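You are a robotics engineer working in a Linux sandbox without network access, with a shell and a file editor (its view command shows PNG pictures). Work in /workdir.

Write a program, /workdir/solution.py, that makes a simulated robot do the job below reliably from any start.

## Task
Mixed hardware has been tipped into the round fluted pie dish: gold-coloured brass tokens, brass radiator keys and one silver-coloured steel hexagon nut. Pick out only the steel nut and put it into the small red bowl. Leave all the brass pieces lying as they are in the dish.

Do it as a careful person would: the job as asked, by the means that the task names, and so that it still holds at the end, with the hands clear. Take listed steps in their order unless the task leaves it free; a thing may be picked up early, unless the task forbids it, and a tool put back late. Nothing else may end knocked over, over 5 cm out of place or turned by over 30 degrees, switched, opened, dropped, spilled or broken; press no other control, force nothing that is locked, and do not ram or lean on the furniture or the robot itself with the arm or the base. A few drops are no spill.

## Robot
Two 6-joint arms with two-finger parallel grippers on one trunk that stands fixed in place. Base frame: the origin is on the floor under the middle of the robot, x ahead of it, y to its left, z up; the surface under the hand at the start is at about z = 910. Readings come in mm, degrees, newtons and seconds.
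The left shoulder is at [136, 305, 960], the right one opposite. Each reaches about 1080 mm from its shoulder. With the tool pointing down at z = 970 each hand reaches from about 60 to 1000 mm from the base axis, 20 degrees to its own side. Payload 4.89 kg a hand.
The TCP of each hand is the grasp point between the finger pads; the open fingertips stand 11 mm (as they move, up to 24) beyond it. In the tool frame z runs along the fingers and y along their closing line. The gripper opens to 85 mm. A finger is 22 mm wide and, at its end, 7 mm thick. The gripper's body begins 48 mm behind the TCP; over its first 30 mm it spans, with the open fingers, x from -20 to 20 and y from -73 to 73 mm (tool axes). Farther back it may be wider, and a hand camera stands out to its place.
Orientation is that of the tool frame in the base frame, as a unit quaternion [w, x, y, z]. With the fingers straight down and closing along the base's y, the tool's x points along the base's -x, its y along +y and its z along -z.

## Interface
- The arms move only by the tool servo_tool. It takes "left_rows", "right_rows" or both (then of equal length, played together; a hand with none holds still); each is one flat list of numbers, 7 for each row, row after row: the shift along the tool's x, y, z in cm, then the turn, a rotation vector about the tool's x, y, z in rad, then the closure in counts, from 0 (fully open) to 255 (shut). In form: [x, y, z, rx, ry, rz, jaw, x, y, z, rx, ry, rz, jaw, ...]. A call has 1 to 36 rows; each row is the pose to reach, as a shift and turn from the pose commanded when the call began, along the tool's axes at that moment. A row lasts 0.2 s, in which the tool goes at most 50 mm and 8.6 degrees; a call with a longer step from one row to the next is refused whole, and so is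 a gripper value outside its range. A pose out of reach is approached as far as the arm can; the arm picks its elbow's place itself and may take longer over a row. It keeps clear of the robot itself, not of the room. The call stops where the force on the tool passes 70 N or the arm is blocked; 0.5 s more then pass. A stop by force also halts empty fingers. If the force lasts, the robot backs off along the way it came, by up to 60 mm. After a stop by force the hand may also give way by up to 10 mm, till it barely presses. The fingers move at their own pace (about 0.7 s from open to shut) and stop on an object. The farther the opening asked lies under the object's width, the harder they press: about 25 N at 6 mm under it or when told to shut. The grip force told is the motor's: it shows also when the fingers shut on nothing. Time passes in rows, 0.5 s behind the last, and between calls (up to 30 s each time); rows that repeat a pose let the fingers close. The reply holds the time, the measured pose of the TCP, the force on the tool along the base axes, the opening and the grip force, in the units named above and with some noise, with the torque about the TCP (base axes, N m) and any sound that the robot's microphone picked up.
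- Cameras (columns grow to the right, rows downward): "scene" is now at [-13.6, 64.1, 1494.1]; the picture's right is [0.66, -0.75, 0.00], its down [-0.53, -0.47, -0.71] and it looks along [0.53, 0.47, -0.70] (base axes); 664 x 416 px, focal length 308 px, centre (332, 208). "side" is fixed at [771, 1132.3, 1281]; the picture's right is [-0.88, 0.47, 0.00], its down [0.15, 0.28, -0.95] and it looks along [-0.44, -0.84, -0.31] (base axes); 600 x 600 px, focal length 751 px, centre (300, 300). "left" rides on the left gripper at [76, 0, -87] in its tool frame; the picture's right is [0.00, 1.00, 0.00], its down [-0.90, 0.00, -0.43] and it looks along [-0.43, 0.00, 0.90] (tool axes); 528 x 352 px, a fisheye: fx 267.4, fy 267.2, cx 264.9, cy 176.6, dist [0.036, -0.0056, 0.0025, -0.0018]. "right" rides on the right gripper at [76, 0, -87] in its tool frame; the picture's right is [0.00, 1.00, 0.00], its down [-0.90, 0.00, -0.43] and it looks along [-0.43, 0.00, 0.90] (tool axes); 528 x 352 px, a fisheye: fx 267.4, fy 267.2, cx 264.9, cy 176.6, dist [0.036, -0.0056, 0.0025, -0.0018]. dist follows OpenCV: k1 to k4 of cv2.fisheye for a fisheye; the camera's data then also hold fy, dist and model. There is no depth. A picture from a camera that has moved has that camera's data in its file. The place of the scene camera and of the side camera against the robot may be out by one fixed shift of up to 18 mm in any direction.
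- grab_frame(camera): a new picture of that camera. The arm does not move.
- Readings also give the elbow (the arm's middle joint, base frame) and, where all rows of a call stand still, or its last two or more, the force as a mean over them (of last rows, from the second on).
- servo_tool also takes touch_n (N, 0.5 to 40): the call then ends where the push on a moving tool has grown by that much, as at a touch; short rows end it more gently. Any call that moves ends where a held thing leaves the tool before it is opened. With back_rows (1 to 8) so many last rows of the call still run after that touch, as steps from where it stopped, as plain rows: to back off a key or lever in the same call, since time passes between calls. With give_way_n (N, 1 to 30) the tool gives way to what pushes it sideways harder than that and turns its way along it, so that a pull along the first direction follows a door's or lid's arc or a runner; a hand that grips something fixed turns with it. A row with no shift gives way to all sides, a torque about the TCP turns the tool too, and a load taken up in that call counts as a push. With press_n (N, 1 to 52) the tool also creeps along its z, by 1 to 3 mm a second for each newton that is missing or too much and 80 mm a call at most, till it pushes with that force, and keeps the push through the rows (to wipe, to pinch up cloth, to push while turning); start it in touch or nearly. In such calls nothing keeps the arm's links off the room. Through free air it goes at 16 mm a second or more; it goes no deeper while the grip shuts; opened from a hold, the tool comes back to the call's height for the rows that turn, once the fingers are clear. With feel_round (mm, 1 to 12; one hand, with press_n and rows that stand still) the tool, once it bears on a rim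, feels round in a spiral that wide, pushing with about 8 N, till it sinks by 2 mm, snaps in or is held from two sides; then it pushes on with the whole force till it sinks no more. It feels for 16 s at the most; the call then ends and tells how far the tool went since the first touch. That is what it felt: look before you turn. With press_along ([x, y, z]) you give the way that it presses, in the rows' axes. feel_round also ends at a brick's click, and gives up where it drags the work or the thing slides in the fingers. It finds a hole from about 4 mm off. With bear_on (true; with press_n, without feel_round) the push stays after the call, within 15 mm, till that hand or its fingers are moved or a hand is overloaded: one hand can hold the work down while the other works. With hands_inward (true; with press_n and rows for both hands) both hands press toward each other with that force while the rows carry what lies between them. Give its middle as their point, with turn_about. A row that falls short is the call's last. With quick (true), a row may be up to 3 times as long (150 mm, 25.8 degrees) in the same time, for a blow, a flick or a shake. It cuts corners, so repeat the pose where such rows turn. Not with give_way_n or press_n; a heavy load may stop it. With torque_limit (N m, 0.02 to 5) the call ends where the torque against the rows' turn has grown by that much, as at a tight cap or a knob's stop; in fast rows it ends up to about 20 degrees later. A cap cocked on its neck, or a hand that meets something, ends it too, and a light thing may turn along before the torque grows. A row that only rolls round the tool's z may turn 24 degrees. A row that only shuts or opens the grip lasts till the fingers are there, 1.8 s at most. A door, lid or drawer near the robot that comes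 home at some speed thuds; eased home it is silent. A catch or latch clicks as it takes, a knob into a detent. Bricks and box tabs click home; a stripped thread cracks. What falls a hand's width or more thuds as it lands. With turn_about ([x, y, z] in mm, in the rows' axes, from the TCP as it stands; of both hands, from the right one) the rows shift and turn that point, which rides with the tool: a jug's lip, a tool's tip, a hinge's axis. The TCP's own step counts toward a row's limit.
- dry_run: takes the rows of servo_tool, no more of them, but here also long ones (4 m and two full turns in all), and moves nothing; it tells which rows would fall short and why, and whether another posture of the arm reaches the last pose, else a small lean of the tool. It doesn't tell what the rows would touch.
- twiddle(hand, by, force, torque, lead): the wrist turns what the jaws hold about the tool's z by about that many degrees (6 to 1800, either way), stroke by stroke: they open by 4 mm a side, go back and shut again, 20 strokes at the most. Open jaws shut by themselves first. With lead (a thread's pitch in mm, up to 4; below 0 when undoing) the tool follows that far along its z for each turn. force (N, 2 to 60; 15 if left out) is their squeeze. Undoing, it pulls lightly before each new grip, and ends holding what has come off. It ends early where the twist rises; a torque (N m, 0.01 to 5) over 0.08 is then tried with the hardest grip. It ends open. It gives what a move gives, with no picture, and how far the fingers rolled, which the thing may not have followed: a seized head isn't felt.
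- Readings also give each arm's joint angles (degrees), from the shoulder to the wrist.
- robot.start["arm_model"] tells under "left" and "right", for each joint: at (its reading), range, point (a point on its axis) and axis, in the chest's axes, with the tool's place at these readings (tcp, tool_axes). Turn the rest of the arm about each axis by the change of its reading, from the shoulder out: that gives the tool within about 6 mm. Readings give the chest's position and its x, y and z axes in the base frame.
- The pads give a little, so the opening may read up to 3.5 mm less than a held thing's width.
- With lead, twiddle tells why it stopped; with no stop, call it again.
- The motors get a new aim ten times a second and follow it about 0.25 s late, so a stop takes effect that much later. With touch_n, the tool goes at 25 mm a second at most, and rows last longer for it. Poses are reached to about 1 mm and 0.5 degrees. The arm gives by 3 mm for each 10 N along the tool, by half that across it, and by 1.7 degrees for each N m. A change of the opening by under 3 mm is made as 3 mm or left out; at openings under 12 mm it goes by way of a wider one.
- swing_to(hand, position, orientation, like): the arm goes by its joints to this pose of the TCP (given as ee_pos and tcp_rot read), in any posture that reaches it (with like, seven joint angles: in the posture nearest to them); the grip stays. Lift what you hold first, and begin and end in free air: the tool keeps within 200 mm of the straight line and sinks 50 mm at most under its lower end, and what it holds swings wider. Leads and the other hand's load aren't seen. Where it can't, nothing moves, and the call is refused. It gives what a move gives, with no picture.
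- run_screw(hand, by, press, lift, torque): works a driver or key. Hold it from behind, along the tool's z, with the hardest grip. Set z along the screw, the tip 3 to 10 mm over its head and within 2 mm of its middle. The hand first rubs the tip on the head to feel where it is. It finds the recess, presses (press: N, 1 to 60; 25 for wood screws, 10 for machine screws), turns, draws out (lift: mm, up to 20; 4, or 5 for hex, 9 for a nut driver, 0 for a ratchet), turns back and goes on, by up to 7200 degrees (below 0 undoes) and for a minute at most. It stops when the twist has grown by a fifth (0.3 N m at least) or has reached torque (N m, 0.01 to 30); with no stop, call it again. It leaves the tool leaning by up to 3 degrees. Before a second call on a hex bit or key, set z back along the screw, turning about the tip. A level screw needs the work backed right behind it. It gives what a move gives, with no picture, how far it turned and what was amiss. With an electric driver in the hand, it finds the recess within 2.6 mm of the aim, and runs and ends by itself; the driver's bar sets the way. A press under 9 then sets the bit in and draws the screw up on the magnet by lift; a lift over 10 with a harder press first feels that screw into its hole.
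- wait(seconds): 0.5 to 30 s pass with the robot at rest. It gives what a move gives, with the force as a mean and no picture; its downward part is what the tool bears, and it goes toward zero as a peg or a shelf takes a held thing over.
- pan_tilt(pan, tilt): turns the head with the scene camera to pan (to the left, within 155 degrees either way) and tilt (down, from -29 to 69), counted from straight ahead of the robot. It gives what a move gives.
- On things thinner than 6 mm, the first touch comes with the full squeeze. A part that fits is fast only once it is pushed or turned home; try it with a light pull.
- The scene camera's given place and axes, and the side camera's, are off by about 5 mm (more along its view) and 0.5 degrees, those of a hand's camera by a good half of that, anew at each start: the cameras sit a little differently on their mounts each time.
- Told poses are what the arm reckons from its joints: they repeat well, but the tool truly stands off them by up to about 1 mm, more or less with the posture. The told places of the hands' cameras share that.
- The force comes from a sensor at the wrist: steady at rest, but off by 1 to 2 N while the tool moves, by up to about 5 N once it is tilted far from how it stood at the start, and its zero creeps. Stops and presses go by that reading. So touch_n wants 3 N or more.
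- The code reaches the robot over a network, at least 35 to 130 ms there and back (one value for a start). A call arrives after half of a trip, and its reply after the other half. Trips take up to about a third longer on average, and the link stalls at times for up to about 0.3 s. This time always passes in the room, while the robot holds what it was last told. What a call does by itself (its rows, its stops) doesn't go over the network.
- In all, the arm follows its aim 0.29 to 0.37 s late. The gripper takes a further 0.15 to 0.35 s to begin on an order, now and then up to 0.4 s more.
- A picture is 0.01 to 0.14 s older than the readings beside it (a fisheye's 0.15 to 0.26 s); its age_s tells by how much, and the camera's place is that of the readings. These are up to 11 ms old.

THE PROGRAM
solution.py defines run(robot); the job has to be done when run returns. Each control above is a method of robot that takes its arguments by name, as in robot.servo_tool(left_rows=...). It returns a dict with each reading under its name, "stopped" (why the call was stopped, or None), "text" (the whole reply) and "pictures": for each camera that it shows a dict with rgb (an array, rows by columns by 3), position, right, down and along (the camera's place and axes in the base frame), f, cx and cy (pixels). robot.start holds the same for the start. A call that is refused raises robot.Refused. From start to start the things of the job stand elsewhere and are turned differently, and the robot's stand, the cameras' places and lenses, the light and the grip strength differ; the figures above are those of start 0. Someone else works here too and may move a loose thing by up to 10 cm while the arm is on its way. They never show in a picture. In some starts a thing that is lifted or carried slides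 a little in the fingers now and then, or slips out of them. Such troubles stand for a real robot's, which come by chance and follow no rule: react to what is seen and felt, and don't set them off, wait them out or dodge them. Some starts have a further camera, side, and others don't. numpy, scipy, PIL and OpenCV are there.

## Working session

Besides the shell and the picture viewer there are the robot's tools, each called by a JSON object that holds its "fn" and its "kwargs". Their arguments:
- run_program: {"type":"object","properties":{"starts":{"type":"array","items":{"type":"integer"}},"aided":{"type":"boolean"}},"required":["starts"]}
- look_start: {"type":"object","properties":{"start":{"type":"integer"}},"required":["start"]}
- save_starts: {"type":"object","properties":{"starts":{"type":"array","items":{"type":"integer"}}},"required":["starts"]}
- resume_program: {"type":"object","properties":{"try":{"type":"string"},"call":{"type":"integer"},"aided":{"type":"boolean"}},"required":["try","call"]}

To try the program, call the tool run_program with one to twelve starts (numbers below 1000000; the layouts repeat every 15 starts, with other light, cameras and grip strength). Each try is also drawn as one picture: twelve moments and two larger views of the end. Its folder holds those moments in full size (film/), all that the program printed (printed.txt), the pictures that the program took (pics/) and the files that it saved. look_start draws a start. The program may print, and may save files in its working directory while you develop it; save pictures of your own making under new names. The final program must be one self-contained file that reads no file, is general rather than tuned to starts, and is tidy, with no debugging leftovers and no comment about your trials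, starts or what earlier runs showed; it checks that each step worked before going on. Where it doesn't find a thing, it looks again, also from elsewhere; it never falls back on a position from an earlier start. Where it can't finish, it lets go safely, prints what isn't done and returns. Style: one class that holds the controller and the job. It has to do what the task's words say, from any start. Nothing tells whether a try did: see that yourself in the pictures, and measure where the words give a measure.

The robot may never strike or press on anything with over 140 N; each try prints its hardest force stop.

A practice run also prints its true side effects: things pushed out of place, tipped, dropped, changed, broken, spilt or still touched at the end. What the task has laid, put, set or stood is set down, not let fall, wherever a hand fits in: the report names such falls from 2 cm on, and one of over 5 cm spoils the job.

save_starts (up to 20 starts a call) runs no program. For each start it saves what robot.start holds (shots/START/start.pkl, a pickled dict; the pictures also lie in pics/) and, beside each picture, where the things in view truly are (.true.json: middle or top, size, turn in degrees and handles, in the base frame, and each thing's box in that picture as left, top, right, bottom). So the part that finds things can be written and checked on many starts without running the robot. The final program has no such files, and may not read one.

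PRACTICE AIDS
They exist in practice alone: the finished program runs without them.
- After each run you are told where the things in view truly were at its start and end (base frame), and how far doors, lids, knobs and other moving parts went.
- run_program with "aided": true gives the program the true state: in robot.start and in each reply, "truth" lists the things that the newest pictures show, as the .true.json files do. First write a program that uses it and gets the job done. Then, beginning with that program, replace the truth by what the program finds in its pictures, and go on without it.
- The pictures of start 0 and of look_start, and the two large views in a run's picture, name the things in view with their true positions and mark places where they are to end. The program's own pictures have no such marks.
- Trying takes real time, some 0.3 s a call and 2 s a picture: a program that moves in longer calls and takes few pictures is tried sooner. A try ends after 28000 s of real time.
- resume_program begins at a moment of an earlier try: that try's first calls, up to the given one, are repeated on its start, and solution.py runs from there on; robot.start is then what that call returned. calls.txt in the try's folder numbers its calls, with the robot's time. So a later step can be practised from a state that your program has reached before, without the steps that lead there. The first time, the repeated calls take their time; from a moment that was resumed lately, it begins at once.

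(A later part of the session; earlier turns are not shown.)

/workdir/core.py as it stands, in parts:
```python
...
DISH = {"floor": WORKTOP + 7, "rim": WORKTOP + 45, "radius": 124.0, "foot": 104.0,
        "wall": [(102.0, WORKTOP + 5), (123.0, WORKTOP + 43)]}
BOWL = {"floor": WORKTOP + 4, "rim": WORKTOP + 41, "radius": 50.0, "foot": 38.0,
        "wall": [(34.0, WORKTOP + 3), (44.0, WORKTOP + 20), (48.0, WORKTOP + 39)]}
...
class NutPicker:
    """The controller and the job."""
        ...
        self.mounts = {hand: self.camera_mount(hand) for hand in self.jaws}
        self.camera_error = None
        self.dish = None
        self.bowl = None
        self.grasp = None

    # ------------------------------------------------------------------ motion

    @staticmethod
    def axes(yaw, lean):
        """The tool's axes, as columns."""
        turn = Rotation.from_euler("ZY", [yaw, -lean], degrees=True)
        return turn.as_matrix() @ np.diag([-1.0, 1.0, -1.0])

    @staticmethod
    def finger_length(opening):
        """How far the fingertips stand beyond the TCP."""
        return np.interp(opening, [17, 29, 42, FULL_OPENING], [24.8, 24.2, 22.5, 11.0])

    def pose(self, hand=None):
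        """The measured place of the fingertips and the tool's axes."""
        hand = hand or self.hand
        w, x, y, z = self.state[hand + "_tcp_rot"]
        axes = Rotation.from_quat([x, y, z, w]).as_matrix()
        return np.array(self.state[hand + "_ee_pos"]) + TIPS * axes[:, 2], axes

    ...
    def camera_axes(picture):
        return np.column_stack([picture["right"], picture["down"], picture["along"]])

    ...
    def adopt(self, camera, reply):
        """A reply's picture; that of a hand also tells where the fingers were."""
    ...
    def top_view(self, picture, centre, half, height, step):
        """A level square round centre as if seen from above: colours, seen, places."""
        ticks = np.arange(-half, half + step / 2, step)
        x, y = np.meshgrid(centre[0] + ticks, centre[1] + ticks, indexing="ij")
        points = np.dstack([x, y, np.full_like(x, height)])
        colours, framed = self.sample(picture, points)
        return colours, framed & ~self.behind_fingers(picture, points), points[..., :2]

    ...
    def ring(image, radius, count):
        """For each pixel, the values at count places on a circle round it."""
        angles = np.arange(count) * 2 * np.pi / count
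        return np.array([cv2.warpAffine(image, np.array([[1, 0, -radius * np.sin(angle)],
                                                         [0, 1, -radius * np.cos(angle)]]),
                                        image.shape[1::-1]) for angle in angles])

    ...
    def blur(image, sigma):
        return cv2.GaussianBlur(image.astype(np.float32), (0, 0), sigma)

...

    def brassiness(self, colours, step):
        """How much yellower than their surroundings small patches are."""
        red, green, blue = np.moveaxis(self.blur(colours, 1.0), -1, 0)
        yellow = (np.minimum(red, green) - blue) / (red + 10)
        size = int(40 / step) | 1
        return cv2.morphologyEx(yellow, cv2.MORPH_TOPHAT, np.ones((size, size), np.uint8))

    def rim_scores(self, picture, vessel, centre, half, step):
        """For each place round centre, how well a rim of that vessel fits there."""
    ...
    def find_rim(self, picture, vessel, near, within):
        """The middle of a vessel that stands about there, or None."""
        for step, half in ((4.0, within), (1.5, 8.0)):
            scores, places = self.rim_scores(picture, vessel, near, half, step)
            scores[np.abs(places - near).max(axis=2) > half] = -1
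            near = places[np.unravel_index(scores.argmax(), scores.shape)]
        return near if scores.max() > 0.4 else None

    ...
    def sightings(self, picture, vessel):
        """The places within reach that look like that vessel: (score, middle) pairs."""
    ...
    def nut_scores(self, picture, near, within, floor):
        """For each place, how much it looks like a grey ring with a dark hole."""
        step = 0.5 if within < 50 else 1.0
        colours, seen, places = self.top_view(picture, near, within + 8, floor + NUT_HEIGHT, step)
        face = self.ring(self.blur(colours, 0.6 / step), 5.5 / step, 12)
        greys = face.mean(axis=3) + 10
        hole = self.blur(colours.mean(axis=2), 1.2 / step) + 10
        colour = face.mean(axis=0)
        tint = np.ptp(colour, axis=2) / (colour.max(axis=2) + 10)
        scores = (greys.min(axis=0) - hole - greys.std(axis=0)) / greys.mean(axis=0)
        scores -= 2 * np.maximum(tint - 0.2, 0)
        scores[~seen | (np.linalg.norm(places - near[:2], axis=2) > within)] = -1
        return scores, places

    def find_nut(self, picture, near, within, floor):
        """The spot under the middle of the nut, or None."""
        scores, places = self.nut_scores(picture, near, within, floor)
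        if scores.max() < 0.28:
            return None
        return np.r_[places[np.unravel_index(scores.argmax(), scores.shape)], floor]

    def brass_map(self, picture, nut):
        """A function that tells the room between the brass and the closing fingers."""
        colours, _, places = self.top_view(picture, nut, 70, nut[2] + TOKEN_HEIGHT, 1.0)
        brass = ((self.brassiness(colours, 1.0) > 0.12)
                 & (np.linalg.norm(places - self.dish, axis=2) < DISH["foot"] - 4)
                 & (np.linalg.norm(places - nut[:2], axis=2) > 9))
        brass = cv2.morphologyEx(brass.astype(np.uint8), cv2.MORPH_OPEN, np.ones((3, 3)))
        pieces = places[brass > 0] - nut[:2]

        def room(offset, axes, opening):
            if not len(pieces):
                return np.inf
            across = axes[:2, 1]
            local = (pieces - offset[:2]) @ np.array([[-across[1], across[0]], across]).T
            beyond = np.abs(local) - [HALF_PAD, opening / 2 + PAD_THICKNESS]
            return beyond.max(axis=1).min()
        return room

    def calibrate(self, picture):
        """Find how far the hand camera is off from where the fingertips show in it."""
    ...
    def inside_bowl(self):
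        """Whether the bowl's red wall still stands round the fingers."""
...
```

```bash
cd /workdir; cat t3.py; echo ------; cat t4.py; echo -----; cat sheet.py; ls runs; ls shots | tr '\n' ' '
```

```text
import pickle,glob,json,numpy as np,time,sys,types,os
import core
from core import *
def truth(i):
    T={}
    for f in glob.glob(f'shots/{i}/pics/*.true.json'):
        for t in json.load(open(f))['things']:T[t['name']]=t
    return T
for i in sorted(int(d) for d in os.listdir('shots')):
    if len(sys.argv)>1 and i<int(sys.argv[1]): continue
    s=pickle.load(open(f'shots/{i}/start.pkl','rb'));T=truth(i)
    n=NutPicker(types.SimpleNamespace(start=s));t0=time.time();out=f'{i:3d}'
    for v,name in((DISH,'hex nut'),(BOWL,'dip bowl')):
        c=np.array(T[name]['centre'][:2]);al=[];out+=' |'
        for cam in('scene','left','right'):
            S=n.sightings(n.adopt(cam,s),v);al+=S
            for sc,p in S:
                d=np.linalg.norm(p-c)
                out+=f' {cam[0]}{sc:.2f}' if d<40 else f' [{cam[0]}{sc:.2f} {p.round()}]'
        a=n.agreed(al);out+=' => '+('NONE' if a is None else '%.0f'%np.linalg.norm(a-c))
    print(out,'%.1fs'%(time.time()-t0))
------
import pickle,glob,json,numpy as np,time,sys,types,os
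from core import *
def truth(i):
    T={}
    for f in glob.glob(f'shots/{i}/pics/*.true.json'):
        for t in json.load(open(f))['things']:T[t['name']]=t
    return T
rows=[];crops=[]
for i in sorted(int(d) for d in os.listdir('shots')):
    s=pickle.load(open(f'shots/{i}/start.pkl','rb'));T=truth(i)
    n=NutPicker(types.SimpleNamespace(start=s));n.holds_brass=lambda *a:True
    c=np.array(T['hex nut']['centre'][:2])
    for cam in('scene','left','right'):
        pic=n.adopt(cam,s)
        for sc,p in n.sightings(pic,DISH):
            col,seen,pl=n.top_view(pic,p,130,DISH['rim'],2.0)
            ins=seen&(np.linalg.norm(pl-p,axis=2)<108)
            if ins.sum()<100: continue
            low=col.min(2);med=np.median(col[ins],axis=0)
            white=((low>0.65*med.min())[ins]).mean()
            sat=np.ptp(med)/med.max()
            b=((n.brassiness(col,2.0)>0.1)&ins).astype('u1')
            k,lab,st,cen=cv2.connectedComponentsWithStats(b)
            cnt=sum(1 for a in st[1:] if 20<a[4]<300 and max(a[2],a[3])<25)
            d=np.linalg.norm(p-c)
            rows.append((i,cam[0],d,sc,white,sat,med.min(),cnt,ins.sum()/9160,b.sum()/ins.sum()))
            if cam=='scene' and d<70: crops.append(col.astype('u1'))
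A=np.array([r[2:] for r in rows]);t=A[:,0]<45
print('true',t.sum());print(np.percentile(A[t],[0,5,25,50,100],axis=0).round(2))
print('false',(~t).sum())
for r in rows:
    if r[2]>=45 and r[7]>=2 and r[4]>.7 and r[5]<.3: print(r[:2],np.round(r[2:],2))
print('weak true')
for r in rows:
    if r[2]<45 and (r[7]<3 or r[4]<.8): print(r[:2],np.round(r[2:],2))
while len(crops)%13:crops.append(crops[0]*0)
cv2.imwrite('s.png',np.vstack([np.hstack(crops[i:i+13]) for i in range(0,len(crops),13)])[:,:,::-1])
-----
import sys,glob,cv2,numpy as np
def sheet(files,out,cols=3,scale=1):
    ims=[]
    for f in files:
        im=cv2.imread(f); im=cv2.resize(im,(int(528*scale),int(352*scale)),interpolation=cv2.INTER_AREA)
        cv2.putText(im,f.split('/')[-3][-8:]+' '+f.split('/')[-1][:3],(5,15),0,0.5,(0,255,0),1); ims.append(im)
    while len(ims)%cols: ims.append(ims[0]*0)
    cv2.imwrite(out,np.vstack([np.hstack(ims[i:i+cols]) for i in range(0,len(ims),cols)]))
if __name__=='__main__':
    sheet(sorted(glob.glob(sys.argv[1]+'/pics/*_left.png'))[1:],'s.png',int(sys.argv[2]) if len(sys.argv)>2 else 3,float(sys.argv[3]) if len(sys.argv)>3 else 1)
002_start10
003_start100
003_start101
003_start102
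003_start103
003_start104
003_start105
003_start106
003_start107
003_start108
003_start109
003_start110
003_start111
0 1 10 11 12 13 14 15 16 17 18 19 2 20 21 22 23 24 25 26 27 28 29 3 30 31 32 33 34 35 36 37 38 4 45 5 6 7 8 9 
```

```bash
cd /workdir; sed -n 333,356p core.py; cat explore2.py | head -120
```

```text
            scores, places = self.rim_scores(picture, vessel, near, half, step)
            scores[np.abs(places - near).max(axis=2) > half] = -1
            near = places[np.unravel_index(scores.argmax(), scores.shape)]
        return near if scores.max() > 0.4 else None

    def holds_brass(self, picture, centre):
        """Whether brass pieces lie on the floor of a dish that stands there."""
        colours, seen, places = self.top_view(picture, centre, 130, DISH["floor"], 2.0)
        floor = seen & (np.linalg.norm(places - centre, axis=2) < 90)
        return ((self.brassiness(colours, 2.0) > 0.12) & floor).sum() > 60

    def sightings(self, picture, vessel):
        """The places within reach that look like that vessel: (score, middle) pairs."""
        scores, places = self.rim_scores(picture, vessel, (450.0, 0.0), 1000, 6.0)
        peaks = (scores > 0.4) & (scores == cv2.dilate(scores, np.ones((25, 25))))
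        peaks &= np.linalg.norm(places, axis=2) < 1200
        found = list(zip(scores[peaks], places[peaks]))
        if vessel is DISH:
            return [pair for pair in found if self.holds_brass(picture, pair[1])]
        return found

    def nut_scores(self, picture, near, within, floor):
        """For each place, how much it looks like a grey ring with a dark hole."""
        step = 0.5 if within < 50 else 1.0
import pickle, time
import numpy as np
from scipy.spatial.transform import Rotation as Rot

def ori(yaw, lean=0):
    return Rot.from_euler('ZY',[yaw,-lean],degrees=True).as_matrix()@np.diag([-1,1,-1.])

class J:
    def __init__(s, robot):
        s.r=robot; s.st=robot.start; s.jaw={'left':0,'right':0}; s.log=[]; s.T={}
        s.truth(robot.start)
    def truth(s,r):
        t=r.get('truth')
        if isinstance(t,dict): t=t.get('things',[])
        for x in t or []: s.T[x['name']]=x
    def pose(s,h):
        q=s.st[h+'_tcp_rot']
        return np.array(s.st[h+'_ee_pos']),Rot.from_quat([*q[1:],q[0]]).as_matrix()
    def move(s,h,p,R=None,jaw=None,step=40,**kw):
        p0,R0=s.pose(h)
        R=R0 if R is None else R
        if jaw is not None: s.jaw[h]=jaw
        d=R0.T@(np.array(p)-p0); w=Rot.from_matrix(R0.T@R).as_rotvec()
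        n=int(max(1,np.ceil(np.linalg.norm(d)/step),np.ceil(np.linalg.norm(w)/0.12)))
        rows=[]
        for k in list(range(1,n+1))+([] if kw else [n]):
            rows+=[*(d*k/n/10),*(w*k/n),s.jaw[h]]
        s.st=s.r.servo_tool(**{h+'_rows':[float(x) for x in rows]},**kw)
        print('move',h,np.round(p,1),'->',s.st[h+'_ee_pos'],s.st[h+'_tcp_rot'],(s.st['stopped'] or '')[:150],s.st[h+'_opening'],s.st[h+'_finger_force'],s.st[h+'_contact_force'],list(s.st['pictures']),s.st['clock'])
    def snap(s,c,tag):
        r=s.r.grab_frame(camera=c); s.truth(r)
        s.log.append(dict(tag=tag,cam=c,pic=dict(r['pictures'][c]),truth=dict(s.T),st={k:v for k,v in s.st.items() if k not in('pictures',)}))
        print('snap',tag,s.T['hex nut']['centre'],s.T['hex nut']['tilt'],s.T['dip bowl']['centre'],s.T.get('pie dish',{}).get('centre'))
    def c(s,n): return np.array(s.T[n]['centre'])
    def run(s):
        rng=np.random.default_rng(int(s.st['left_ee_pos'][0]*10))
        p,R=s.pose('right')
        if p[1]<-50: s.move('right',[320,-200,1250])
        try:
          for att in range(3):
            nut=s.c('hex nut')
            yaw=np.degrees(np.arctan2(nut[1]-420,nut[0]-60))
            ln=max(0,(np.hypot(nut[0]-60,nut[1]-420)-790)/4)
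            R=ori(yaw,ln)
            s.move('left',nut-180*R[:,2],R); s.snap('left','over180'); nut=s.c('hex nut')
            R=ori(yaw+rng.uniform(-30,30),ln/2)
            s.move('left',nut-70*R[:,2],R,jaw=150); s.snap('left','over70'); nut=s.c('hex nut')
            s.move('left',nut-36*R[:,2],R)
            s.move('left',nut-15*R[:,2],R,step=2,touch_n=4); s.snap('left','touch')
            p,_=s.pose('left')
            s.move('left',p+[0,0,1],R,jaw=255)
            s.move('left',[p[0],p[1],1000],R,step=25); s.snap('left','lift')
            if s.st['left_opening']<8 or s.st['stopped']: s.move('left',[p[0],p[1],1000],R,jaw=0); continue
            ok=True
            for k in range(2):
                bowl=s.c('dip bowl')
                yaw=np.degrees(np.arctan2(bowl[1]-420,bowl[0]-60))
                R=ori(yaw,max(0,(np.hypot(bowl[0]-60,bowl[1]-420)-845)/4.5)); u=R[:,2]
                s.move('left',np.r_[bowl[:2],977]-24*u,R,step=25); s.snap('left','bowlhover')
                if s.st['left_opening']<8 or s.st['stopped']: ok=False; break
                if np.linalg.norm(s.c('dip bowl')-bowl)<4: break
            if ok:
                s.move('left',np.r_[bowl[:2],930]-24*u,R,step=20)
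                ok=not(s.st['left_opening']<8 or s.st['stopped'])
            if ok:
                s.move('left',np.r_[bowl[:2],905]-24*u,R,step=2,touch_n=4); s.snap('left','bowl0')
                p,_=s.pose('left')
                s.move('left',p+[0,0,1],R,jaw=170)
                s.move('left',np.r_[bowl[:2],1020]-24*u,R); s.snap('left','after')
                break
            print('LOST', s.st['text'])
            s.move('left',s.pose('left')[0]+[0,0,20],jaw=0); s.snap('left','lost')
            if np.linalg.norm(s.c('hex nut')-bowl)<45: break
        finally:
            pickle.dump(s.log,open('log.pkl','wb'))
def run(robot):
    J(robot).run()
```

View /workdir/shots/10/pics/000_scene.png

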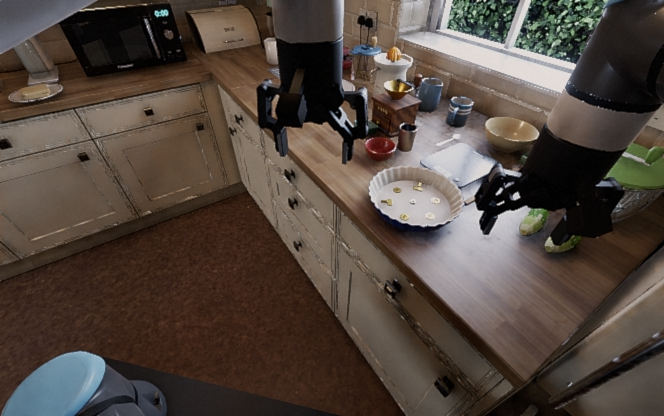

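```bash
cd /workdir; sed -n 308,332p core.py; python - <<'E'
import pickle
L=pickle.load(open('runs/003_start103/log.pkl','rb'))
print([e['tag'] for e in L]); print(L[0]['truth'].keys()); print(L[0]['pic'].keys()); print(L[0]['truth']['hex nut'])
E
nproc
```

```text
        size = int(40 / step) | 1
        return cv2.morphologyEx(yellow, cv2.MORPH_TOPHAT, np.ones((size, size), np.uint8))

    def rim_scores(self, picture, vessel, centre, half, step):
        """For each place round centre, how well a rim of that vessel fits there."""
        colours, seen, places = self.top_view(picture, centre, half + vessel["radius"] + 4 * step,
                                              vessel["rim"], step)
        angles = np.arange(32) * 2 * np.pi / 32
        inner, outer = vessel["radius"] / step - 2.5, vessel["radius"] / step + 2.5
        seen = seen.astype(np.float32)
        used = (self.ring(seen, inner, 32) > 0.99) & (self.ring(seen, outer, 32) > 0.99)
        if vessel is DISH:
            shade = self.blur(np.log(colours.min(axis=2) + 10), 1.2) * 2.5
        else:
            shade = self.blur(self.redness(colours), 1.2) * 2.5
            # Seen aslant, the near rim has the red outside of the bowl beyond it.
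            slant = (picture["position"][:2] - places) / (picture["position"][2] - vessel["rim"])
            used &= np.moveaxis(slant @ [np.cos(angles), np.sin(angles)], -1, 0) < 0.25
        edges = np.tanh(self.ring(shade, inner, 32) - self.ring(shade, outer, 32))
        scores = (edges * used).sum(axis=0) / np.maximum(used.sum(axis=0), 14)
        return scores.astype(np.float32), places

    def find_rim(self, picture, vessel, near, within):
        """The middle of a vessel that stands about there, or None."""
        for step, half in ((4.0, within), (1.5, 8.0)):
['over180', 'over70', 'touch', 'lift', 'over180', 'over70', 'touch', 'lift', 'bowlhover', 'bowl0', 'after']
dict_keys(['hex nut', 'dip bowl', 'radiator key', 'dryer token', 'pie dish', 'kitchen scale tare button', 'kitchen scale', 'bean measure', 'lettuce heart', 'wooden spoon', 'bowl cupboard drawer'])
dict_keys(['position', 'right', 'down', 'along', 'f', 'cx', 'cy', 'fy', 'dist', 'model', 'age_s', 'rgb'])
{'name': 'hex nut', 'centre': [679.0, -85.0, 920.0], 'size': [17.0, 17.0, 6.0], 'yaw': -45.0, 'tilt': 0, 'foot_top_z': [917.0, 923.0]}
2
```

```bash
cd /workdir; cat > t5.py <<'E'
import pickle,glob,json,numpy as np,time,sys,types,os
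from core import *
def truth(i):
    T={}
    for f in glob.glob(f'shots/{i}/pics/*.true.json'):
        for t in json.load(open(f))['things']:T[t['name']]=t
    return T
if not os.path.exists('cands.pkl'):
    C=[]
    for i in sorted(int(d) for d in os.listdir('shots')):
        s=pickle.load(open(f'shots/{i}/start.pkl','rb'));T=truth(i)
        n=NutPicker(types.SimpleNamespace(start=s));n.holds_brass=lambda *a:True
        c=np.array(T['hex nut']['centre'][:2])
        for cam in('scene','left','right'):
            pic=n.adopt(cam,s)
            for sc,p in n.sightings(pic,DISH): C.append((i,cam,sc,p,c))
    pickle.dump(C,open('cands.pkl','wb'))
C=pickle.load(open('cands.pkl','rb'))
def spots(n,pic,p):
    col,seen,pl=n.top_view(pic,p,150,DISH['floor'],2.0)
    col=n.blur(col,1.5)
    r,g,b=np.moveaxis(col,-1,0)
    y=(np.minimum(r,g)-b)/(r+10)
    ry=np.sort(n.ring(y,10,12),axis=0)
    rc=np.median(n.ring(col,10,12),axis=0)
    sat=np.ptp(rc,axis=2)/(rc.max(2)+10)
    grey=n.ring(col.mean(2),10,12)
    ev=np.sort(grey,axis=0); ev=(ev[-2]-ev[2])/(ev[6]+10)
    sc=(y-ry[-2]).astype('f4')
    ok=seen&(np.linalg.norm(pl-p,axis=2)<110)&(sat<0.25)&(rc.min(2)>80)&(ev<0.25)
    sc[~ok]=0
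    pk=(sc>0.02)&(sc==cv2.dilate(sc,np.ones((15,15))))
    return np.sort(sc[pk])[::-1],pl[pk]
last=None;R=[]
for i,cam,sc,p,c in C:
    if i!=last:
        s=pickle.load(open(f'shots/{i}/start.pkl','rb'));n=NutPicker(types.SimpleNamespace(start=s));last=i
    v,pl=spots(n,n.adopt(cam,s),p)
    v=np.r_[v,np.zeros(6)][:6]
    R.append((i,cam[0],np.linalg.norm(p-c),sc,v))
for k in (1,2,3):
    t=np.array([r[4][k] for r in R if r[2]<70]);f=np.array([r[4][k] for r in R if r[2]>=70])
    print(k+1,'true',len(t),np.percentile(t,[0,5,10,25,50]).round(2),'false',len(f),np.sort(f)[::-1][:8].round(2))
for r in R:
    if r[2]<70 and r[4][2]<0.07 or r[2]>=70 and r[4][1]>0.04: print(r[0],r[1],round(r[2]),round(float(r[3]),2),r[4].round(2))
E
time python t5.py
```

```text
2 true 115 [0.05 0.23 0.25 0.29 0.34] false 891 [0.41 0.39 0.37 0.37 0.37 0.37 0.36 0.35]
3 true 115 [0.   0.18 0.21 0.25 0.3 ] false 891 [0.33 0.26 0.24 0.1  0.09 0.08 0.08 0.07]
4 true 115 [0.   0.   0.11 0.15 0.23] false 891 [0.06 0.05 0.05 0.05 0.05 0.05 0.05 0.05]
0 l 101 0.43 [0.34 0.34 0.26 0.05 0.04 0.  ]
0 r 598 0.45 [0.11 0.09 0.08 0.   0.   0.  ]
0 r 672 0.58 [0.11 0.1  0.09 0.   0.   0.  ]
0 r 516 0.52 [0.04 0.04 0.03 0.03 0.   0.  ]
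1 l 10 0.84 [0.23 0.14 0.04 0.   0.   0.  ]
2 s 132 0.41 [0.28 0.26 0.   0.   0.   0.  ]
2 l 153 0.42 [0.37 0.35 0.   0.   0.   0.  ]
2 l 153 0.57 [0.27 0.22 0.   0.   0.   0.  ]
3 l 150 0.45 [0.39 0.39 0.   0.   0.   0.  ]
3 l 164 0.6 [0.14 0.09 0.   0.   0.   0.  ]
5 r 607 0.49 [0.05 0.05 0.04 0.03 0.03 0.  ]
5 r 671 0.52 [0.05 0.04 0.03 0.   0.   0.  ]
6 s 660 0.54 [0.07 0.07 0.   0.   0.   0.  ]
6 r 600 0.48 [0.06 0.04 0.04 0.03 0.   0.  ]
7 s 274 0.41 [0.05 0.05 0.04 0.03 0.03 0.  ]
8 s 613 0.46 [0.06 0.05 0.02 0.   0.   0.  ]
9 s 280 0.4 [0.07 0.05 0.04 0.02 0.   0.  ]
9 s 546 0.42 [0.06 0.05 0.03 0.   0.   0.  ]
9 r 548 0.58 [0.06 0.05 0.04 0.   0.   0.  ]
10 r 617 0.57 [0.05 0.04 0.04 0.04 0.03 0.  ]
10 r 159 0.47 [0.39 0.31 0.08 0.03 0.   0.  ]
11 s 118 0.4 [0.16 0.13 0.1  0.06 0.   0.  ]
11 s 264 0.44 [0.06 0.06 0.06 0.05 0.04 0.03]
14 s 265 0.42 [0.09 0.09 0.   0.   0.   0.  ]
15 l 135 0.44 [0.43 0.41 0.   0.   0.   0.  ]
15 l 106 0.44 [0.42 0.37 0.07 0.05 0.02 0.  ]
15 r 590 0.51 [0.04 0.04 0.04 0.03 0.02 0.  ]
16 s 286 0.65 [0.05 0.05 0.03 0.02 0.   0.  ]
16 r 593 0.56 [0.06 0.06 0.06 0.05 0.04 0.  ]
16 r 643 0.56 [0.06 0.06 0.   0.   0.   0.  ]
17 s 121 0.42 [0.25 0.22 0.   0.   0.   0.  ]
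17 s 288 0.53 [0.07 0.06 0.06 0.05 0.   0.  ]
17 l 153 0.58 [0.29 0.18 0.   0.   0.   0.  ]
18 s 169 0.4 [0.29 0.24 0.   0.   0.   0.  ]
18 l 9 0.56 [0.23 0.05 0.   0.   0.   0.  ]
19 l 157 0.47 [0.38 0.37 0.   0.   0.   0.  ]
20 l 151 0.44 [0.38 0.37 0.   0.   0.   0.  ]
21 s 274 0.43 [0.06 0.05 0.02 0.   0.   0.  ]
22 s 290 0.44 [0.05 0.05 0.03 0.03 0.03 0.  ]
22 l 159 0.44 [0.35 0.33 0.   0.   0.   0.  ]
22 r 541 0.57 [0.04 0.04 0.03 0.   0.   0.  ]
26 s 118 0.4 [0.22 0.18 0.   0.   0.   0.  ]
26 s 272 0.52 [0.05 0.04 0.04 0.04 0.03 0.03]
26 l 154 0.43 [0.35 0.34 0.   0.   0.   0.  ]
27 r 320 0.4 [0.04 0.04 0.   0.   0.   0.  ]
28 l 148 0.48 [0.22 0.08 0.   0.   0.   0.  ]
28 r 619 0.58 [0.05 0.04 0.04 0.03 0.   0.  ]
28 r 113 0.5 [0.38 0.37 0.33 0.   0.   0.  ]
29 s 120 0.42 [0.25 0.21 0.   0.   0.   0.  ]
29 r 131 0.43 [0.39 0.35 0.   0.   0.   0.  ]
31 l 157 0.42 [0.3  0.29 0.   0.   0.   0.  ]
32 l 153 0.52 [0.31 0.2  0.   0.   0.   0.  ]
34 s 267 0.57 [0.06 0.05 0.05 0.05 0.05 0.  ]
34 s 374 0.42 [0.05 0.05 0.03 0.   0.   0.  ]
34 s 215 0.4 [0.06 0.05 0.05 0.   0.   0.  ]
34 s 652 0.44 [0.06 0.06 0.   0.   0.   0.  ]
34 l 153 0.4 [0.38 0.36 0.   0.   0.   0.  ]
34 r 586 0.55 [0.06 0.05 0.05 0.05 0.   0.  ]
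37 r 226 0.41 [0.09 0.04 0.03 0.03 0.03 0.03]
38 r 113 0.44 [0.29 0.28 0.24 0.   0.   0.  ]
real	0m30.026s
user	0m33.033s
sys	0m1.594s
```

```bash
cd /workdir; python - <<'E'
s=open('core.py').read()
old=s[s.index("    def holds_brass"):s.index("    def nut_scores")]
new='''    def count_brass(self, picture, centre):
        """How many small yellow things lie on an even white floor round centre."""
        colours, seen, places = self.top_view(picture, centre, 140, DISH["floor"], 2.0)
        colours = self.blur(colours, 1.5)
        yellow = self.yellowness(colours)
        spots = yellow - np.sort(self.ring(yellow, 10, 12), axis=0)[-2]
        around = self.ring(colours, 10, 12)
        floor = np.median(around, axis=0)
        greys = np.sort(around.mean(axis=3), axis=0)
        spots *= (seen & (np.linalg.norm(places - centre, axis=2) < 110)
                  & (self.tint(floor) < 0.25) & (floor.min(axis=2) > 60)
                  & (greys[-2] - greys[2] < 0.25 * greys[6]))
        return np.sum((spots > 0.13) & (spots == cv2.dilate(spots, np.ones((15, 15)))))

    def sightings(self, picture, vessel):
        """The places within reach that look like that vessel: (score, middle) pairs."""
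        scores, places = self.rim_scores(picture, vessel, (450.0, 0.0), 1000, 6.0)
        peaks = (scores > 0.35) & (scores == cv2.dilate(scores, np.ones((25, 25))))
        peaks &= np.linalg.norm(places, axis=2) < 1200
        found = list(zip(scores[peaks], places[peaks]))
        if vessel is BOWL:
            return found
        counted = [(score, place, self.count_brass(picture, place)) for score, place in found]
        return [(score * count / 4, place) for score, place, count in counted if count > 2]

'''
s=s.replace(old,new)
old=s[s.index("    def brassiness"):s.index("    def rim_scores")]
new='''    @staticmethod
    def yellowness(colours):
        red, green, blue = np.moveaxis(colours, -1, 0)
        return (np.minimum(red, green) - blue) / (red + 10)

    @staticmethod
    def tint(colours):
        return np.ptp(colours, axis=-1) / (colours.max(axis=-1) + 10)

'''
s=s.replace(old,new)
s=s.replace('''        brass = ((self.brassiness(colours, 1.0) > 0.12)
''','''        yellow = self.yellowness(self.blur(colours, 1.0))
        brass = ((cv2.morphologyEx(yellow, cv2.MORPH_TOPHAT, np.ones((41, 41), np.uint8)) > 0.12)
''')
s=s.replace('''        colour = face.mean(axis=0)
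        tint = np.ptp(colour, axis=2) / (colour.max(axis=2) + 10)
''','')
s=s.replace("np.maximum(tint - 0.2, 0)","np.maximum(self.tint(face.mean(axis=0)) - 0.2, 0)")
open('core.py','w').write(s)
E
time python t3.py
```

```text
  0 | s0.41 [l0.32 [478. 520.]] l1.20 r1.19 => 7 | l0.98 => 4 1.5s
  1 | s1.12 r1.42 => 4 | s0.93 l0.93 => 5 1.1s
  2 | s0.55 l1.43 r1.05 => 4 | s0.96 l0.96 => 9 1.2s
  3 | s0.46 l1.42 r1.16 => 7 | s0.94 [s0.38 [1002.  -30.]] l0.95 => 12 1.3s
  4 | s1.27 l1.47 r1.31 => 4 | s0.95 [s0.40 [1128.  -96.]] => 9 1.3s
  5 | s0.67 l0.66 r1.12 => 13 | s0.96 l0.94 r0.78 => 7 1.2s
  6 | s0.62 l1.18 r1.10 => 10 | s0.92 [l0.64 [870. 138.]] [r0.36 [858. 108.]] => 62 1.1s
  7 | s0.49 l1.19 r1.20 => 5 | s0.94 l0.96 => 4 1.1s
  8 | s0.56 l0.64 r1.15 => 13 | s0.95 l0.95 r0.79 => 14 1.1s
  9 | s0.52 l0.93 r1.30 => 3 | s0.94 l0.95 => 2 1.1s
 10 | s0.27 [r0.93 [652. -26.]] => 65 | s0.95 [l0.71 [870.  36.]] => 22 1.1s
 11 | l0.82 r1.22 => 9 | s0.95 l0.96 => 7 1.3s
 12 | s0.47 l1.19 r1.22 => 5 | s0.95 [s0.36 [1038.   24.]] l0.96 => 11 1.2s
 13 | s0.51 l0.93 r1.08 => 5 | s0.95 l0.87 => 10 1.1s
 14 | s0.76 l0.71 r1.32 => 9 | s0.93 l0.96 r0.46 => 1 1.0s
 15 | s0.34 l0.99 r0.92 => 9 | l0.97 => 4 1.1s
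 16 | s0.70 l0.87 r1.02 => 8 | s0.94 l0.62 => 13 1.0s
 17 | s0.72 l1.40 r0.97 => 7 | s0.95 l0.96 => 5 1.2s
 18 | s0.45 r1.09 => 14 | s0.94 [s0.40 [1032.  -24.]] l0.80 => 34 1.1s
 19 | s0.40 l1.40 r1.11 => 11 | s0.66 [l0.64 [894. 240.]] => 28 1.0s
 20 | s0.42 l1.39 r1.14 => 2 | s0.96 => 10 1.0s
 21 | s0.69 l0.93 r1.26 => 2 | s0.91 l0.93 r0.38 => 8 1.0s
 22 | s0.71 l1.35 r1.12 [r0.26 [ 688. -188.]] => 8 | s0.94 l0.95 => 9 1.1s
 23 | s0.88 l0.68 r1.18 => 5 | s0.93 l0.92 r0.72 => 10 1.0s
 24 | s0.27 l1.28 r0.87 => 10 | s0.96 [s0.41 [1098.   18.]] l0.97 => 6 1.0s
 25 | s0.78 l1.21 r1.13 => 4 | s0.87 [s0.43 [1194.  -42.]] l0.91 => 10 1.0s
 26 | s0.43 l1.43 r1.19 => 4 | s0.96 [s0.46 [984. -24.]] [s0.42 [1110.  -78.]] l0.91 => 14 1.1s
 27 | s0.51 l0.92 r1.08 => 6 | s0.95 l0.94 => 0 1.2s
 28 | s0.81 l1.12 [r0.37 [676.  28.]] r1.03 => 6 | s0.93 l0.95 => 5 1.0s
 29 | s0.28 l0.61 r0.61 => 2 | s0.96 l0.97 => 10 1.1s
 30 | [s0.74 [538. 424.]] l1.11 r1.40 => 8 | [s0.50 [846. 816.]] l0.98 [r0.38 [822. 828.]] => 7 1.0s
 31 | s1.34 l1.47 r1.39 => 11 | s0.96 [s0.49 [1188.  -12.]] r0.36 => 16 0.9s
 32 | s0.50 l1.39 r1.02 => 8 | s0.96 l0.97 => 1 1.0s
 33 | s1.03 l0.92 r1.30 => 10 | s0.96 [s0.41 [1014.  -48.]] [s0.35 [1104.   12.]] [s0.43 [1146.  -96.]] l0.94 => 18 1.1s
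 34 | s0.98 l1.13 r1.01 => 6 | s0.94 l0.95 => 18 1.2s
 35 | s0.79 l0.66 r1.39 => 5 | s0.93 l0.95 r0.71 => 7 1.0s
 36 | [s1.08 [724. -86.]] l0.70 r1.07 => 19 | [s0.95 [978. 126.]] l0.95 => 50 1.0s
 37 | l0.87 r0.85 => 8 | s0.95 l0.86 => 3 1.0s
 38 | s1.40 l0.66 [r0.33 [706.  64.]] r1.47 => 14 | s0.92 [s0.39 [1056.   36.]] l0.69 r0.87 => 7 1.0s
 45 | s1.20 l1.33 r1.41 => 7 | s0.96 [s0.37 [744. 882.]] l0.90 => 17 1.1s
real	0m44.361s
user	0m50.912s
sys	0m1.677s
```

```bash
cd /workdir; python - <<'E'
import glob,json,numpy as np
for i in range(15):
    T={}
    for f in glob.glob(f'shots/{i}/pics/*.true.json'):
        for t in json.load(open(f))['things']:T[(t['name'],tuple(t.get('centre',t.get('top',[0]))))]=t
    b=[t for k,t in T.items() if k[0]=='dip bowl'][0];d=[t for k,t in T.items() if k[0]=='hex nut'][0]
    bc=np.array(b['centre'][:2]);dc=np.array(d['centre'][:2])
    out=f'{i} bowl{bc} dish{dc}:'
    for k,t in T.items():
        if 'centre' not in t or 'foot_top_z' not in t: continue
        if t['foot_top_z'][1]<950 or k[0] in('dip bowl','pie dish'):continue
        c=np.array(t['centre'][:2]);
        if min(np.linalg.norm(c-bc)-max(t['size'][:2])/2,np.linalg.norm(c-dc)-100-max(t['size'][:2])/2)<150:
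            out+=f" {k[0]} rel{(c-bc).round()} sz{t['size'][:2]} top{t['foot_top_z'][1]};"
    print(out)
E
```

```text
0 bowl[464. 685.] dish[490. 420.]:
1 bowl[837.  37.] dish[679. -85.]:
2 bowl[847. 114.] dish[ 644. -120.]:
3 bowl[880. 101.] dish[ 643. -120.]:
4 bowl[951. 243.] dish[ 643. -120.]:
5 bowl[842.  51.] dish[679. -85.]:
6 bowl[928. 127.] dish[679. -85.]:
7 bowl[955. 198.] dish[679. -85.]:
8 bowl[913.  90.] dish[714. -49.]:
9 bowl[854. 136.] dish[ 643. -120.]:
10 bowl[911.  32.] dish[679. -85.]:
11 bowl[826. 107.] dish[ 643. -120.]:
12 bowl[837. 177.] dish[679. -85.]:
13 bowl[913.  77.] dish[679. -85.]:
14 bowl[826. 223.] dish[714. -49.]:
```

```bash
cd /workdir; python - <<'E'
import glob,json,numpy as np
j=json.load(open('shots/4/pics/000_scene.true.json'))
for t in j['things']: print({k:v for k,v in t.items() if k!='box'})
E
```

```text
{'name': 'hex nut', 'centre': [643.0, -120.0, 920.0], 'size': [17.0, 17.0, 6.0], 'yaw': -45.0, 'tilt': 0, 'foot_top_z': [917.0, 923.0]}
{'name': 'dip bowl', 'centre': [951.0, 243.0, 930.0], 'size': [101.0, 102.0, 41.0], 'yaw': -123.0, 'tilt': 0, 'foot_top_z': [910.0, 951.0]}
{'name': 'dryer token', 'centre': [580.0, -99.0, 918.0], 'size': [25.0, 25.0, 3.0], 'yaw': -45.0, 'tilt': 0, 'foot_top_z': [917.0, 920.0]}
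{'name': 'dryer token', 'centre': [598.0, -166.0, 918.0], 'size': [25.0, 25.0, 3.0], 'yaw': -45.0, 'tilt': 0, 'foot_top_z': [917.0, 920.0]}
{'name': 'radiator key', 'centre': [628.0, -47.0, 921.0], 'size': [33.0, 28.0, 8.0], 'yaw': 95.0, 'tilt': 0, 'foot_top_z': [917.0, 925.0]}
{'name': 'pie dish', 'centre': [643.0, -120.0, 932.0], 'size': [252.0, 254.0, 45.0], 'yaw': -45.0, 'tilt': 0, 'foot_top_z': [910.0, 955.0]}
{'name': 'dryer token', 'centre': [665.0, -184.0, 918.0], 'size': [25.0, 25.0, 3.0], 'yaw': -45.0, 'tilt': 0, 'foot_top_z': [917.0, 920.0]}
```

```bash
cd /workdir; python - <<'E'
import glob,pickle,numpy as np
for f in sorted(glob.glob('runs/003*/log.pkl')):
    L=pickle.load(open(f,'rb'));T=L[-1]['truth']
    bc=np.array(T['dip bowl']['centre'][:2]);out=f[9:17]+f' bowl{bc}'
    for k,t in T.items():
        if 'foot_top_z' not in t or k in('dip bowl','pie dish') or t['foot_top_z'][1]<945:continue
        c=np.array(t['centre'][:2])
        if np.linalg.norm(c-bc)<330: out+=f" | {k} {(c-bc).round()} {t['size'][:2]} top{t['foot_top_z'][1]}"
    print(out)
E
```

```text
start100 bowl[911.  32.] | bean measure [ 68. -85.] [60.0, 60.0] top990.0 | hand coffee mill [220. -32.] [140.0, 140.0] top1075.0 | glass [277. 124.] [66.0, 66.0] top1000.0
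start101 bowl[826. 107.] | bean measure [ 118. -195.] [60.0, 60.0] top990.0 | hand coffee mill [ 270. -142.] [140.0, 140.0] top1075.0 | glass [327.  14.] [66.0, 66.0] top1000.0
start102 bowl[837. 177.] | bean measure [ 142. -230.] [60.0, 60.0] top990.0
start103 bowl[913.  77.] | bean measure [  66. -130.] [60.0, 60.0] top990.0 | hand coffee mill [218. -77.] [140.0, 140.0] top1075.0 | glass [275.  79.] [66.0, 66.0] top1000.0
start104 bowl[826. 223.] | bean measure [ 189. -240.] [60.0, 60.0] top990.0
start105 bowl[464. 685.] | bean measure [216. -30.] [60.0, 60.0] top990.0 | hand coffee mill [286. 115.] [140.0, 140.0] top1075.0
start106 bowl[837.  37.] | bean measure [142. -90.] [60.0, 60.0] top990.0 | hand coffee mill [294. -37.] [140.0, 140.0] top1075.0
start107 bowl[847. 114.] | bean measure [  97. -202.] [60.0, 60.0] top990.0 | hand coffee mill [ 249. -149.] [140.0, 140.0] top1075.0 | glass [306.   7.] [66.0, 66.0] top1000.0
start108 bowl[880. 101.] | bean measure [  64. -189.] [60.0, 60.0] top990.0 | hand coffee mill [ 216. -136.] [140.0, 140.0] top1075.0 | glass [273.  19.] [66.0, 66.0] top1000.0
start109 bowl[951. 244.] | glass [ 202. -123.] [66.0, 66.0] top1000.0 | hand coffee mill [ 145. -279.] [140.0, 140.0] top1075.0
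start110 bowl[842.  51.] | bean measure [ 137. -104.] [60.0, 60.0] top990.0 | hand coffee mill [289. -51.] [140.0, 140.0] top1075.0
start111 bowl[928. 127.] | bean measure [  51. -180.] [60.0, 60.0] top990.0 | hand coffee mill [ 203. -127.] [140.0, 140.0] top1075.0 | glass [260.  29.] [66.0, 66.0] top1000.0
```

```bash
cd /workdir; cat > t6.py <<'E'
import pickle,glob,numpy as np,types,time
from core import *
for f in sorted(glob.glob('runs/003*/log.pkl')):
    L=pickle.load(open(f,'rb'));i=int(f[14:17])
    s=pickle.load(open(f'shots/{i%15}/start.pkl','rb'))
    n=NutPicker(types.SimpleNamespace(start=s))
    # mount from the run itself
    e=L[0];n.state=e['st'];ax=n.pose('left')[1]
    n.mounts['left']=(ax.T@(e['pic']['position']-np.array(e['st']['left_ee_pos'])),ax.T@n.camera_axes(e['pic']))
    out=f'{i}';first=True
    for e in L:
        n.state=e['st'];tn=np.array(e['truth']['hex nut']['centre']);tb=np.array(e['truth']['dip bowl']['centre'][:2]);td=np.array(e['truth']['pie dish']['centre'][:2])
        pic=n.adopt('left',{'pictures':{'left':e['pic']}})
        if e['tag']=='over180':
            a=n.find_nut(pic,td,170,914);d=n.find_rim(pic,DISH,td+[40,-50],120)
            out+=f" |180 nut{None if a is None else (a-tn)[:2].round(1)} dish{None if d is None else (d-td).round(1)}"
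        if e['tag']=='over70' and first:
            a=n.find_nut(pic,tn,14,917);n.calibrate(pic);b=n.find_nut(pic,tn,14,917);first=False
            out+=f" |70 raw{(a-tn)[:2].round(1)} cal{(b-tn)[:2].round(1)} err{n.camera_error}"
        if e['tag']=='touch':
            a=n.find_nut(pic,tn,14,917); out+=f" |touch {None if a is None else (a-tn)[:2].round(1)}"
        if e['tag']=='bowlhover':
            d=n.find_rim(pic,BOWL,tb+[30,30],120);out+=f" |bowl{None if d is None else (d-tb).round(1)}"
        if e['tag']=='bowl0':
            n.bowl=tb;n.snap=lambda:pic;out+=f" in:{n.inside_bowl()}"
        if e['tag']=='after':
            a=n.find_nut(pic,tb,170,914); out+=f" |after {None if a is None else (a-tn)[:2].round(1)}"
    print(out)
E
time python t6.py
```

```text
100 |180 nut[-3. -2.] dishNone |70 raw[-4.  -1.5] cal[-2.5  1.5] err[ 0.75  3.25 -0.  ] |touch [-2.   1.5] |bowl[-19.  10.] in:True |after [-3.  1.]
101 |180 nut[-2.  0.] dish[-3.5 -6.5] |70 raw[-2.   0.5] cal[-2.   0.5] errNone |touch [-1.  -1.5] |bowl[-8. -3.] in:True |after [-1. -1.]
102 |180 nut[-2.  0.] dish[-2.  1.] |70 raw[-2.   0.5] cal[-3.   1.5] err[ 1.25  0.25 -0.  ] |touch [-2.5  1.5] |bowl[-12.    1.5] in:True |after [-3.  0.]
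103 |180 nut[-3. -1.] dish[-3.  0.] |70 raw[-4. -2.] cal[-2.5  1. ] err[ 0.25  3.   -0.  ] |touch [-3.5  0.5] |180 nut[0. 0.] dish[ 2.5 -1. ] |touch [-2.5  0.5] |bowl[-13.5   4. ] in:True |after [-2.  0.]
104 |180 nut[ 1. -1.] dish[ 4. -2.] |70 raw[ 0.  -0.5] cal[-2.5  0.5] err[ 2.25  0.25 -0.  ] |touch [-3.  1.] |bowl[-12.    5.5] in:True |after [-2.  1.]
105 |180 nut[ 0. -1.] dish[0.  0.5] |70 raw[-1.  1.] cal[-2.   0.5] err[ 0.5 -0.5 -0. ] |touch [-2.5  1. ] |bowl[-4. -4.] in:True |after [-1. -2.]
106 |180 nut[-1.  0.] dish[-1.5  1. ] |70 raw[-2.   0.5] cal[-2.5  2. ] err[ 1.25  0.75 -0.  ] |touch [-2.5  2. ] |bowl[-12.    6.5] in:True |after [-2.  1.]
107 |180 nut[-3. -2.] dish[-1.5 -2. ] |70 raw[-3.5 -0.5] cal[-3.   1.5] err[ 1.5  1.5 -0. ] |touch [0.5 2.5] |180 nut[-3.  1.] dish[-4.5  2. ] |touch [-3.  2.] |bowl[-8.  1.] in:True |after [-3.  0.]
108 |180 nut[-2.  0.] dish[-1.5  0.5] |70 raw[-2.5  3. ] cal[-1.5  2.5] err[-0.75  0.75 -0.  ] |touch [-2.   2.5] |bowl[-12.    4.5] in:True |after [-1.  0.]
109 |180 nut[ 1. -2.] dish[ 2.  -4.5] |70 raw[ 2.  -2.5] cal[-2.5  1.5] err[ 5.5  1.5 -0. ] |touch [-2.5  1. ] |bowl[-13.5   2. ] in:True |after [-2.  2.]
110 |180 nut[ 3. -1.] dish[ 4. -2.] |70 raw[0.5 1.5] cal[-2.   1.5] err[ 2.5 -0.5 -0. ] |touch [-2.5  2. ] |bowl[-8.   6.5] in:True |after [-1.  1.]
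111 |180 nut[-3.  1.] dishNone |70 raw[-2.   3.5] cal[-1.   4.5] err[ 0.5   1.25 -0.  ] |touch [-1.   3.5] |bowl[-16.    2.5] in:True |after [-4.  2.]
real	0m2.838s
user	0m2.916s
sys	0m0.258s
```

```bash
cd /workdir; cat > t7.py <<'E'
import pickle,glob,numpy as np,types,time,sys
from core import *
ims=[]
for i,tag,V in [(100,'bowlhover',BOWL),(103,'bowlhover',BOWL),(111,'bowlhover',BOWL),(105,'bowlhover',BOWL),(100,'over180',DISH),(111,'over180',DISH),(101,'over180',DISH),(105,'over180',DISH)]:
    L=pickle.load(open(f'runs/003_start{i}/log.pkl','rb'))
    s=pickle.load(open(f'shots/{i%15}/start.pkl','rb'))
    n=NutPicker(types.SimpleNamespace(start=s))
    e=L[0];n.state=e['st'];ax=n.pose('left')[1]
    n.mounts['left']=(ax.T@(e['pic']['position']-np.array(e['st']['left_ee_pos'])),ax.T@n.camera_axes(e['pic']))
    e=[e for e in L if e['tag']==tag][0];n.state=e['st']
    pic=n.adopt('left',{'pictures':{'left':e['pic']}})
    c=np.array(e['truth']['dip bowl' if V is BOWL else 'pie dish']['centre'][:2])
    half=V['radius']*1.5;st=half/190
    col,seen,pl=n.top_view(pic,c,half,V['rim'],st)
    im=col.copy();im[~seen]=im[~seen]*.5+[0,60,0];im=np.ascontiguousarray(im[:380,:380].astype('u1'))
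    cv2.circle(im,(190,190),int(V['radius']/st),(0,255,255),1)
    ims.append(im)
cv2.imwrite('s.png',np.vstack([np.hstack(ims[:4]),np.hstack(ims[4:])])[:,:,::-1])
E
python t7.py
```

```text
(no output)
```

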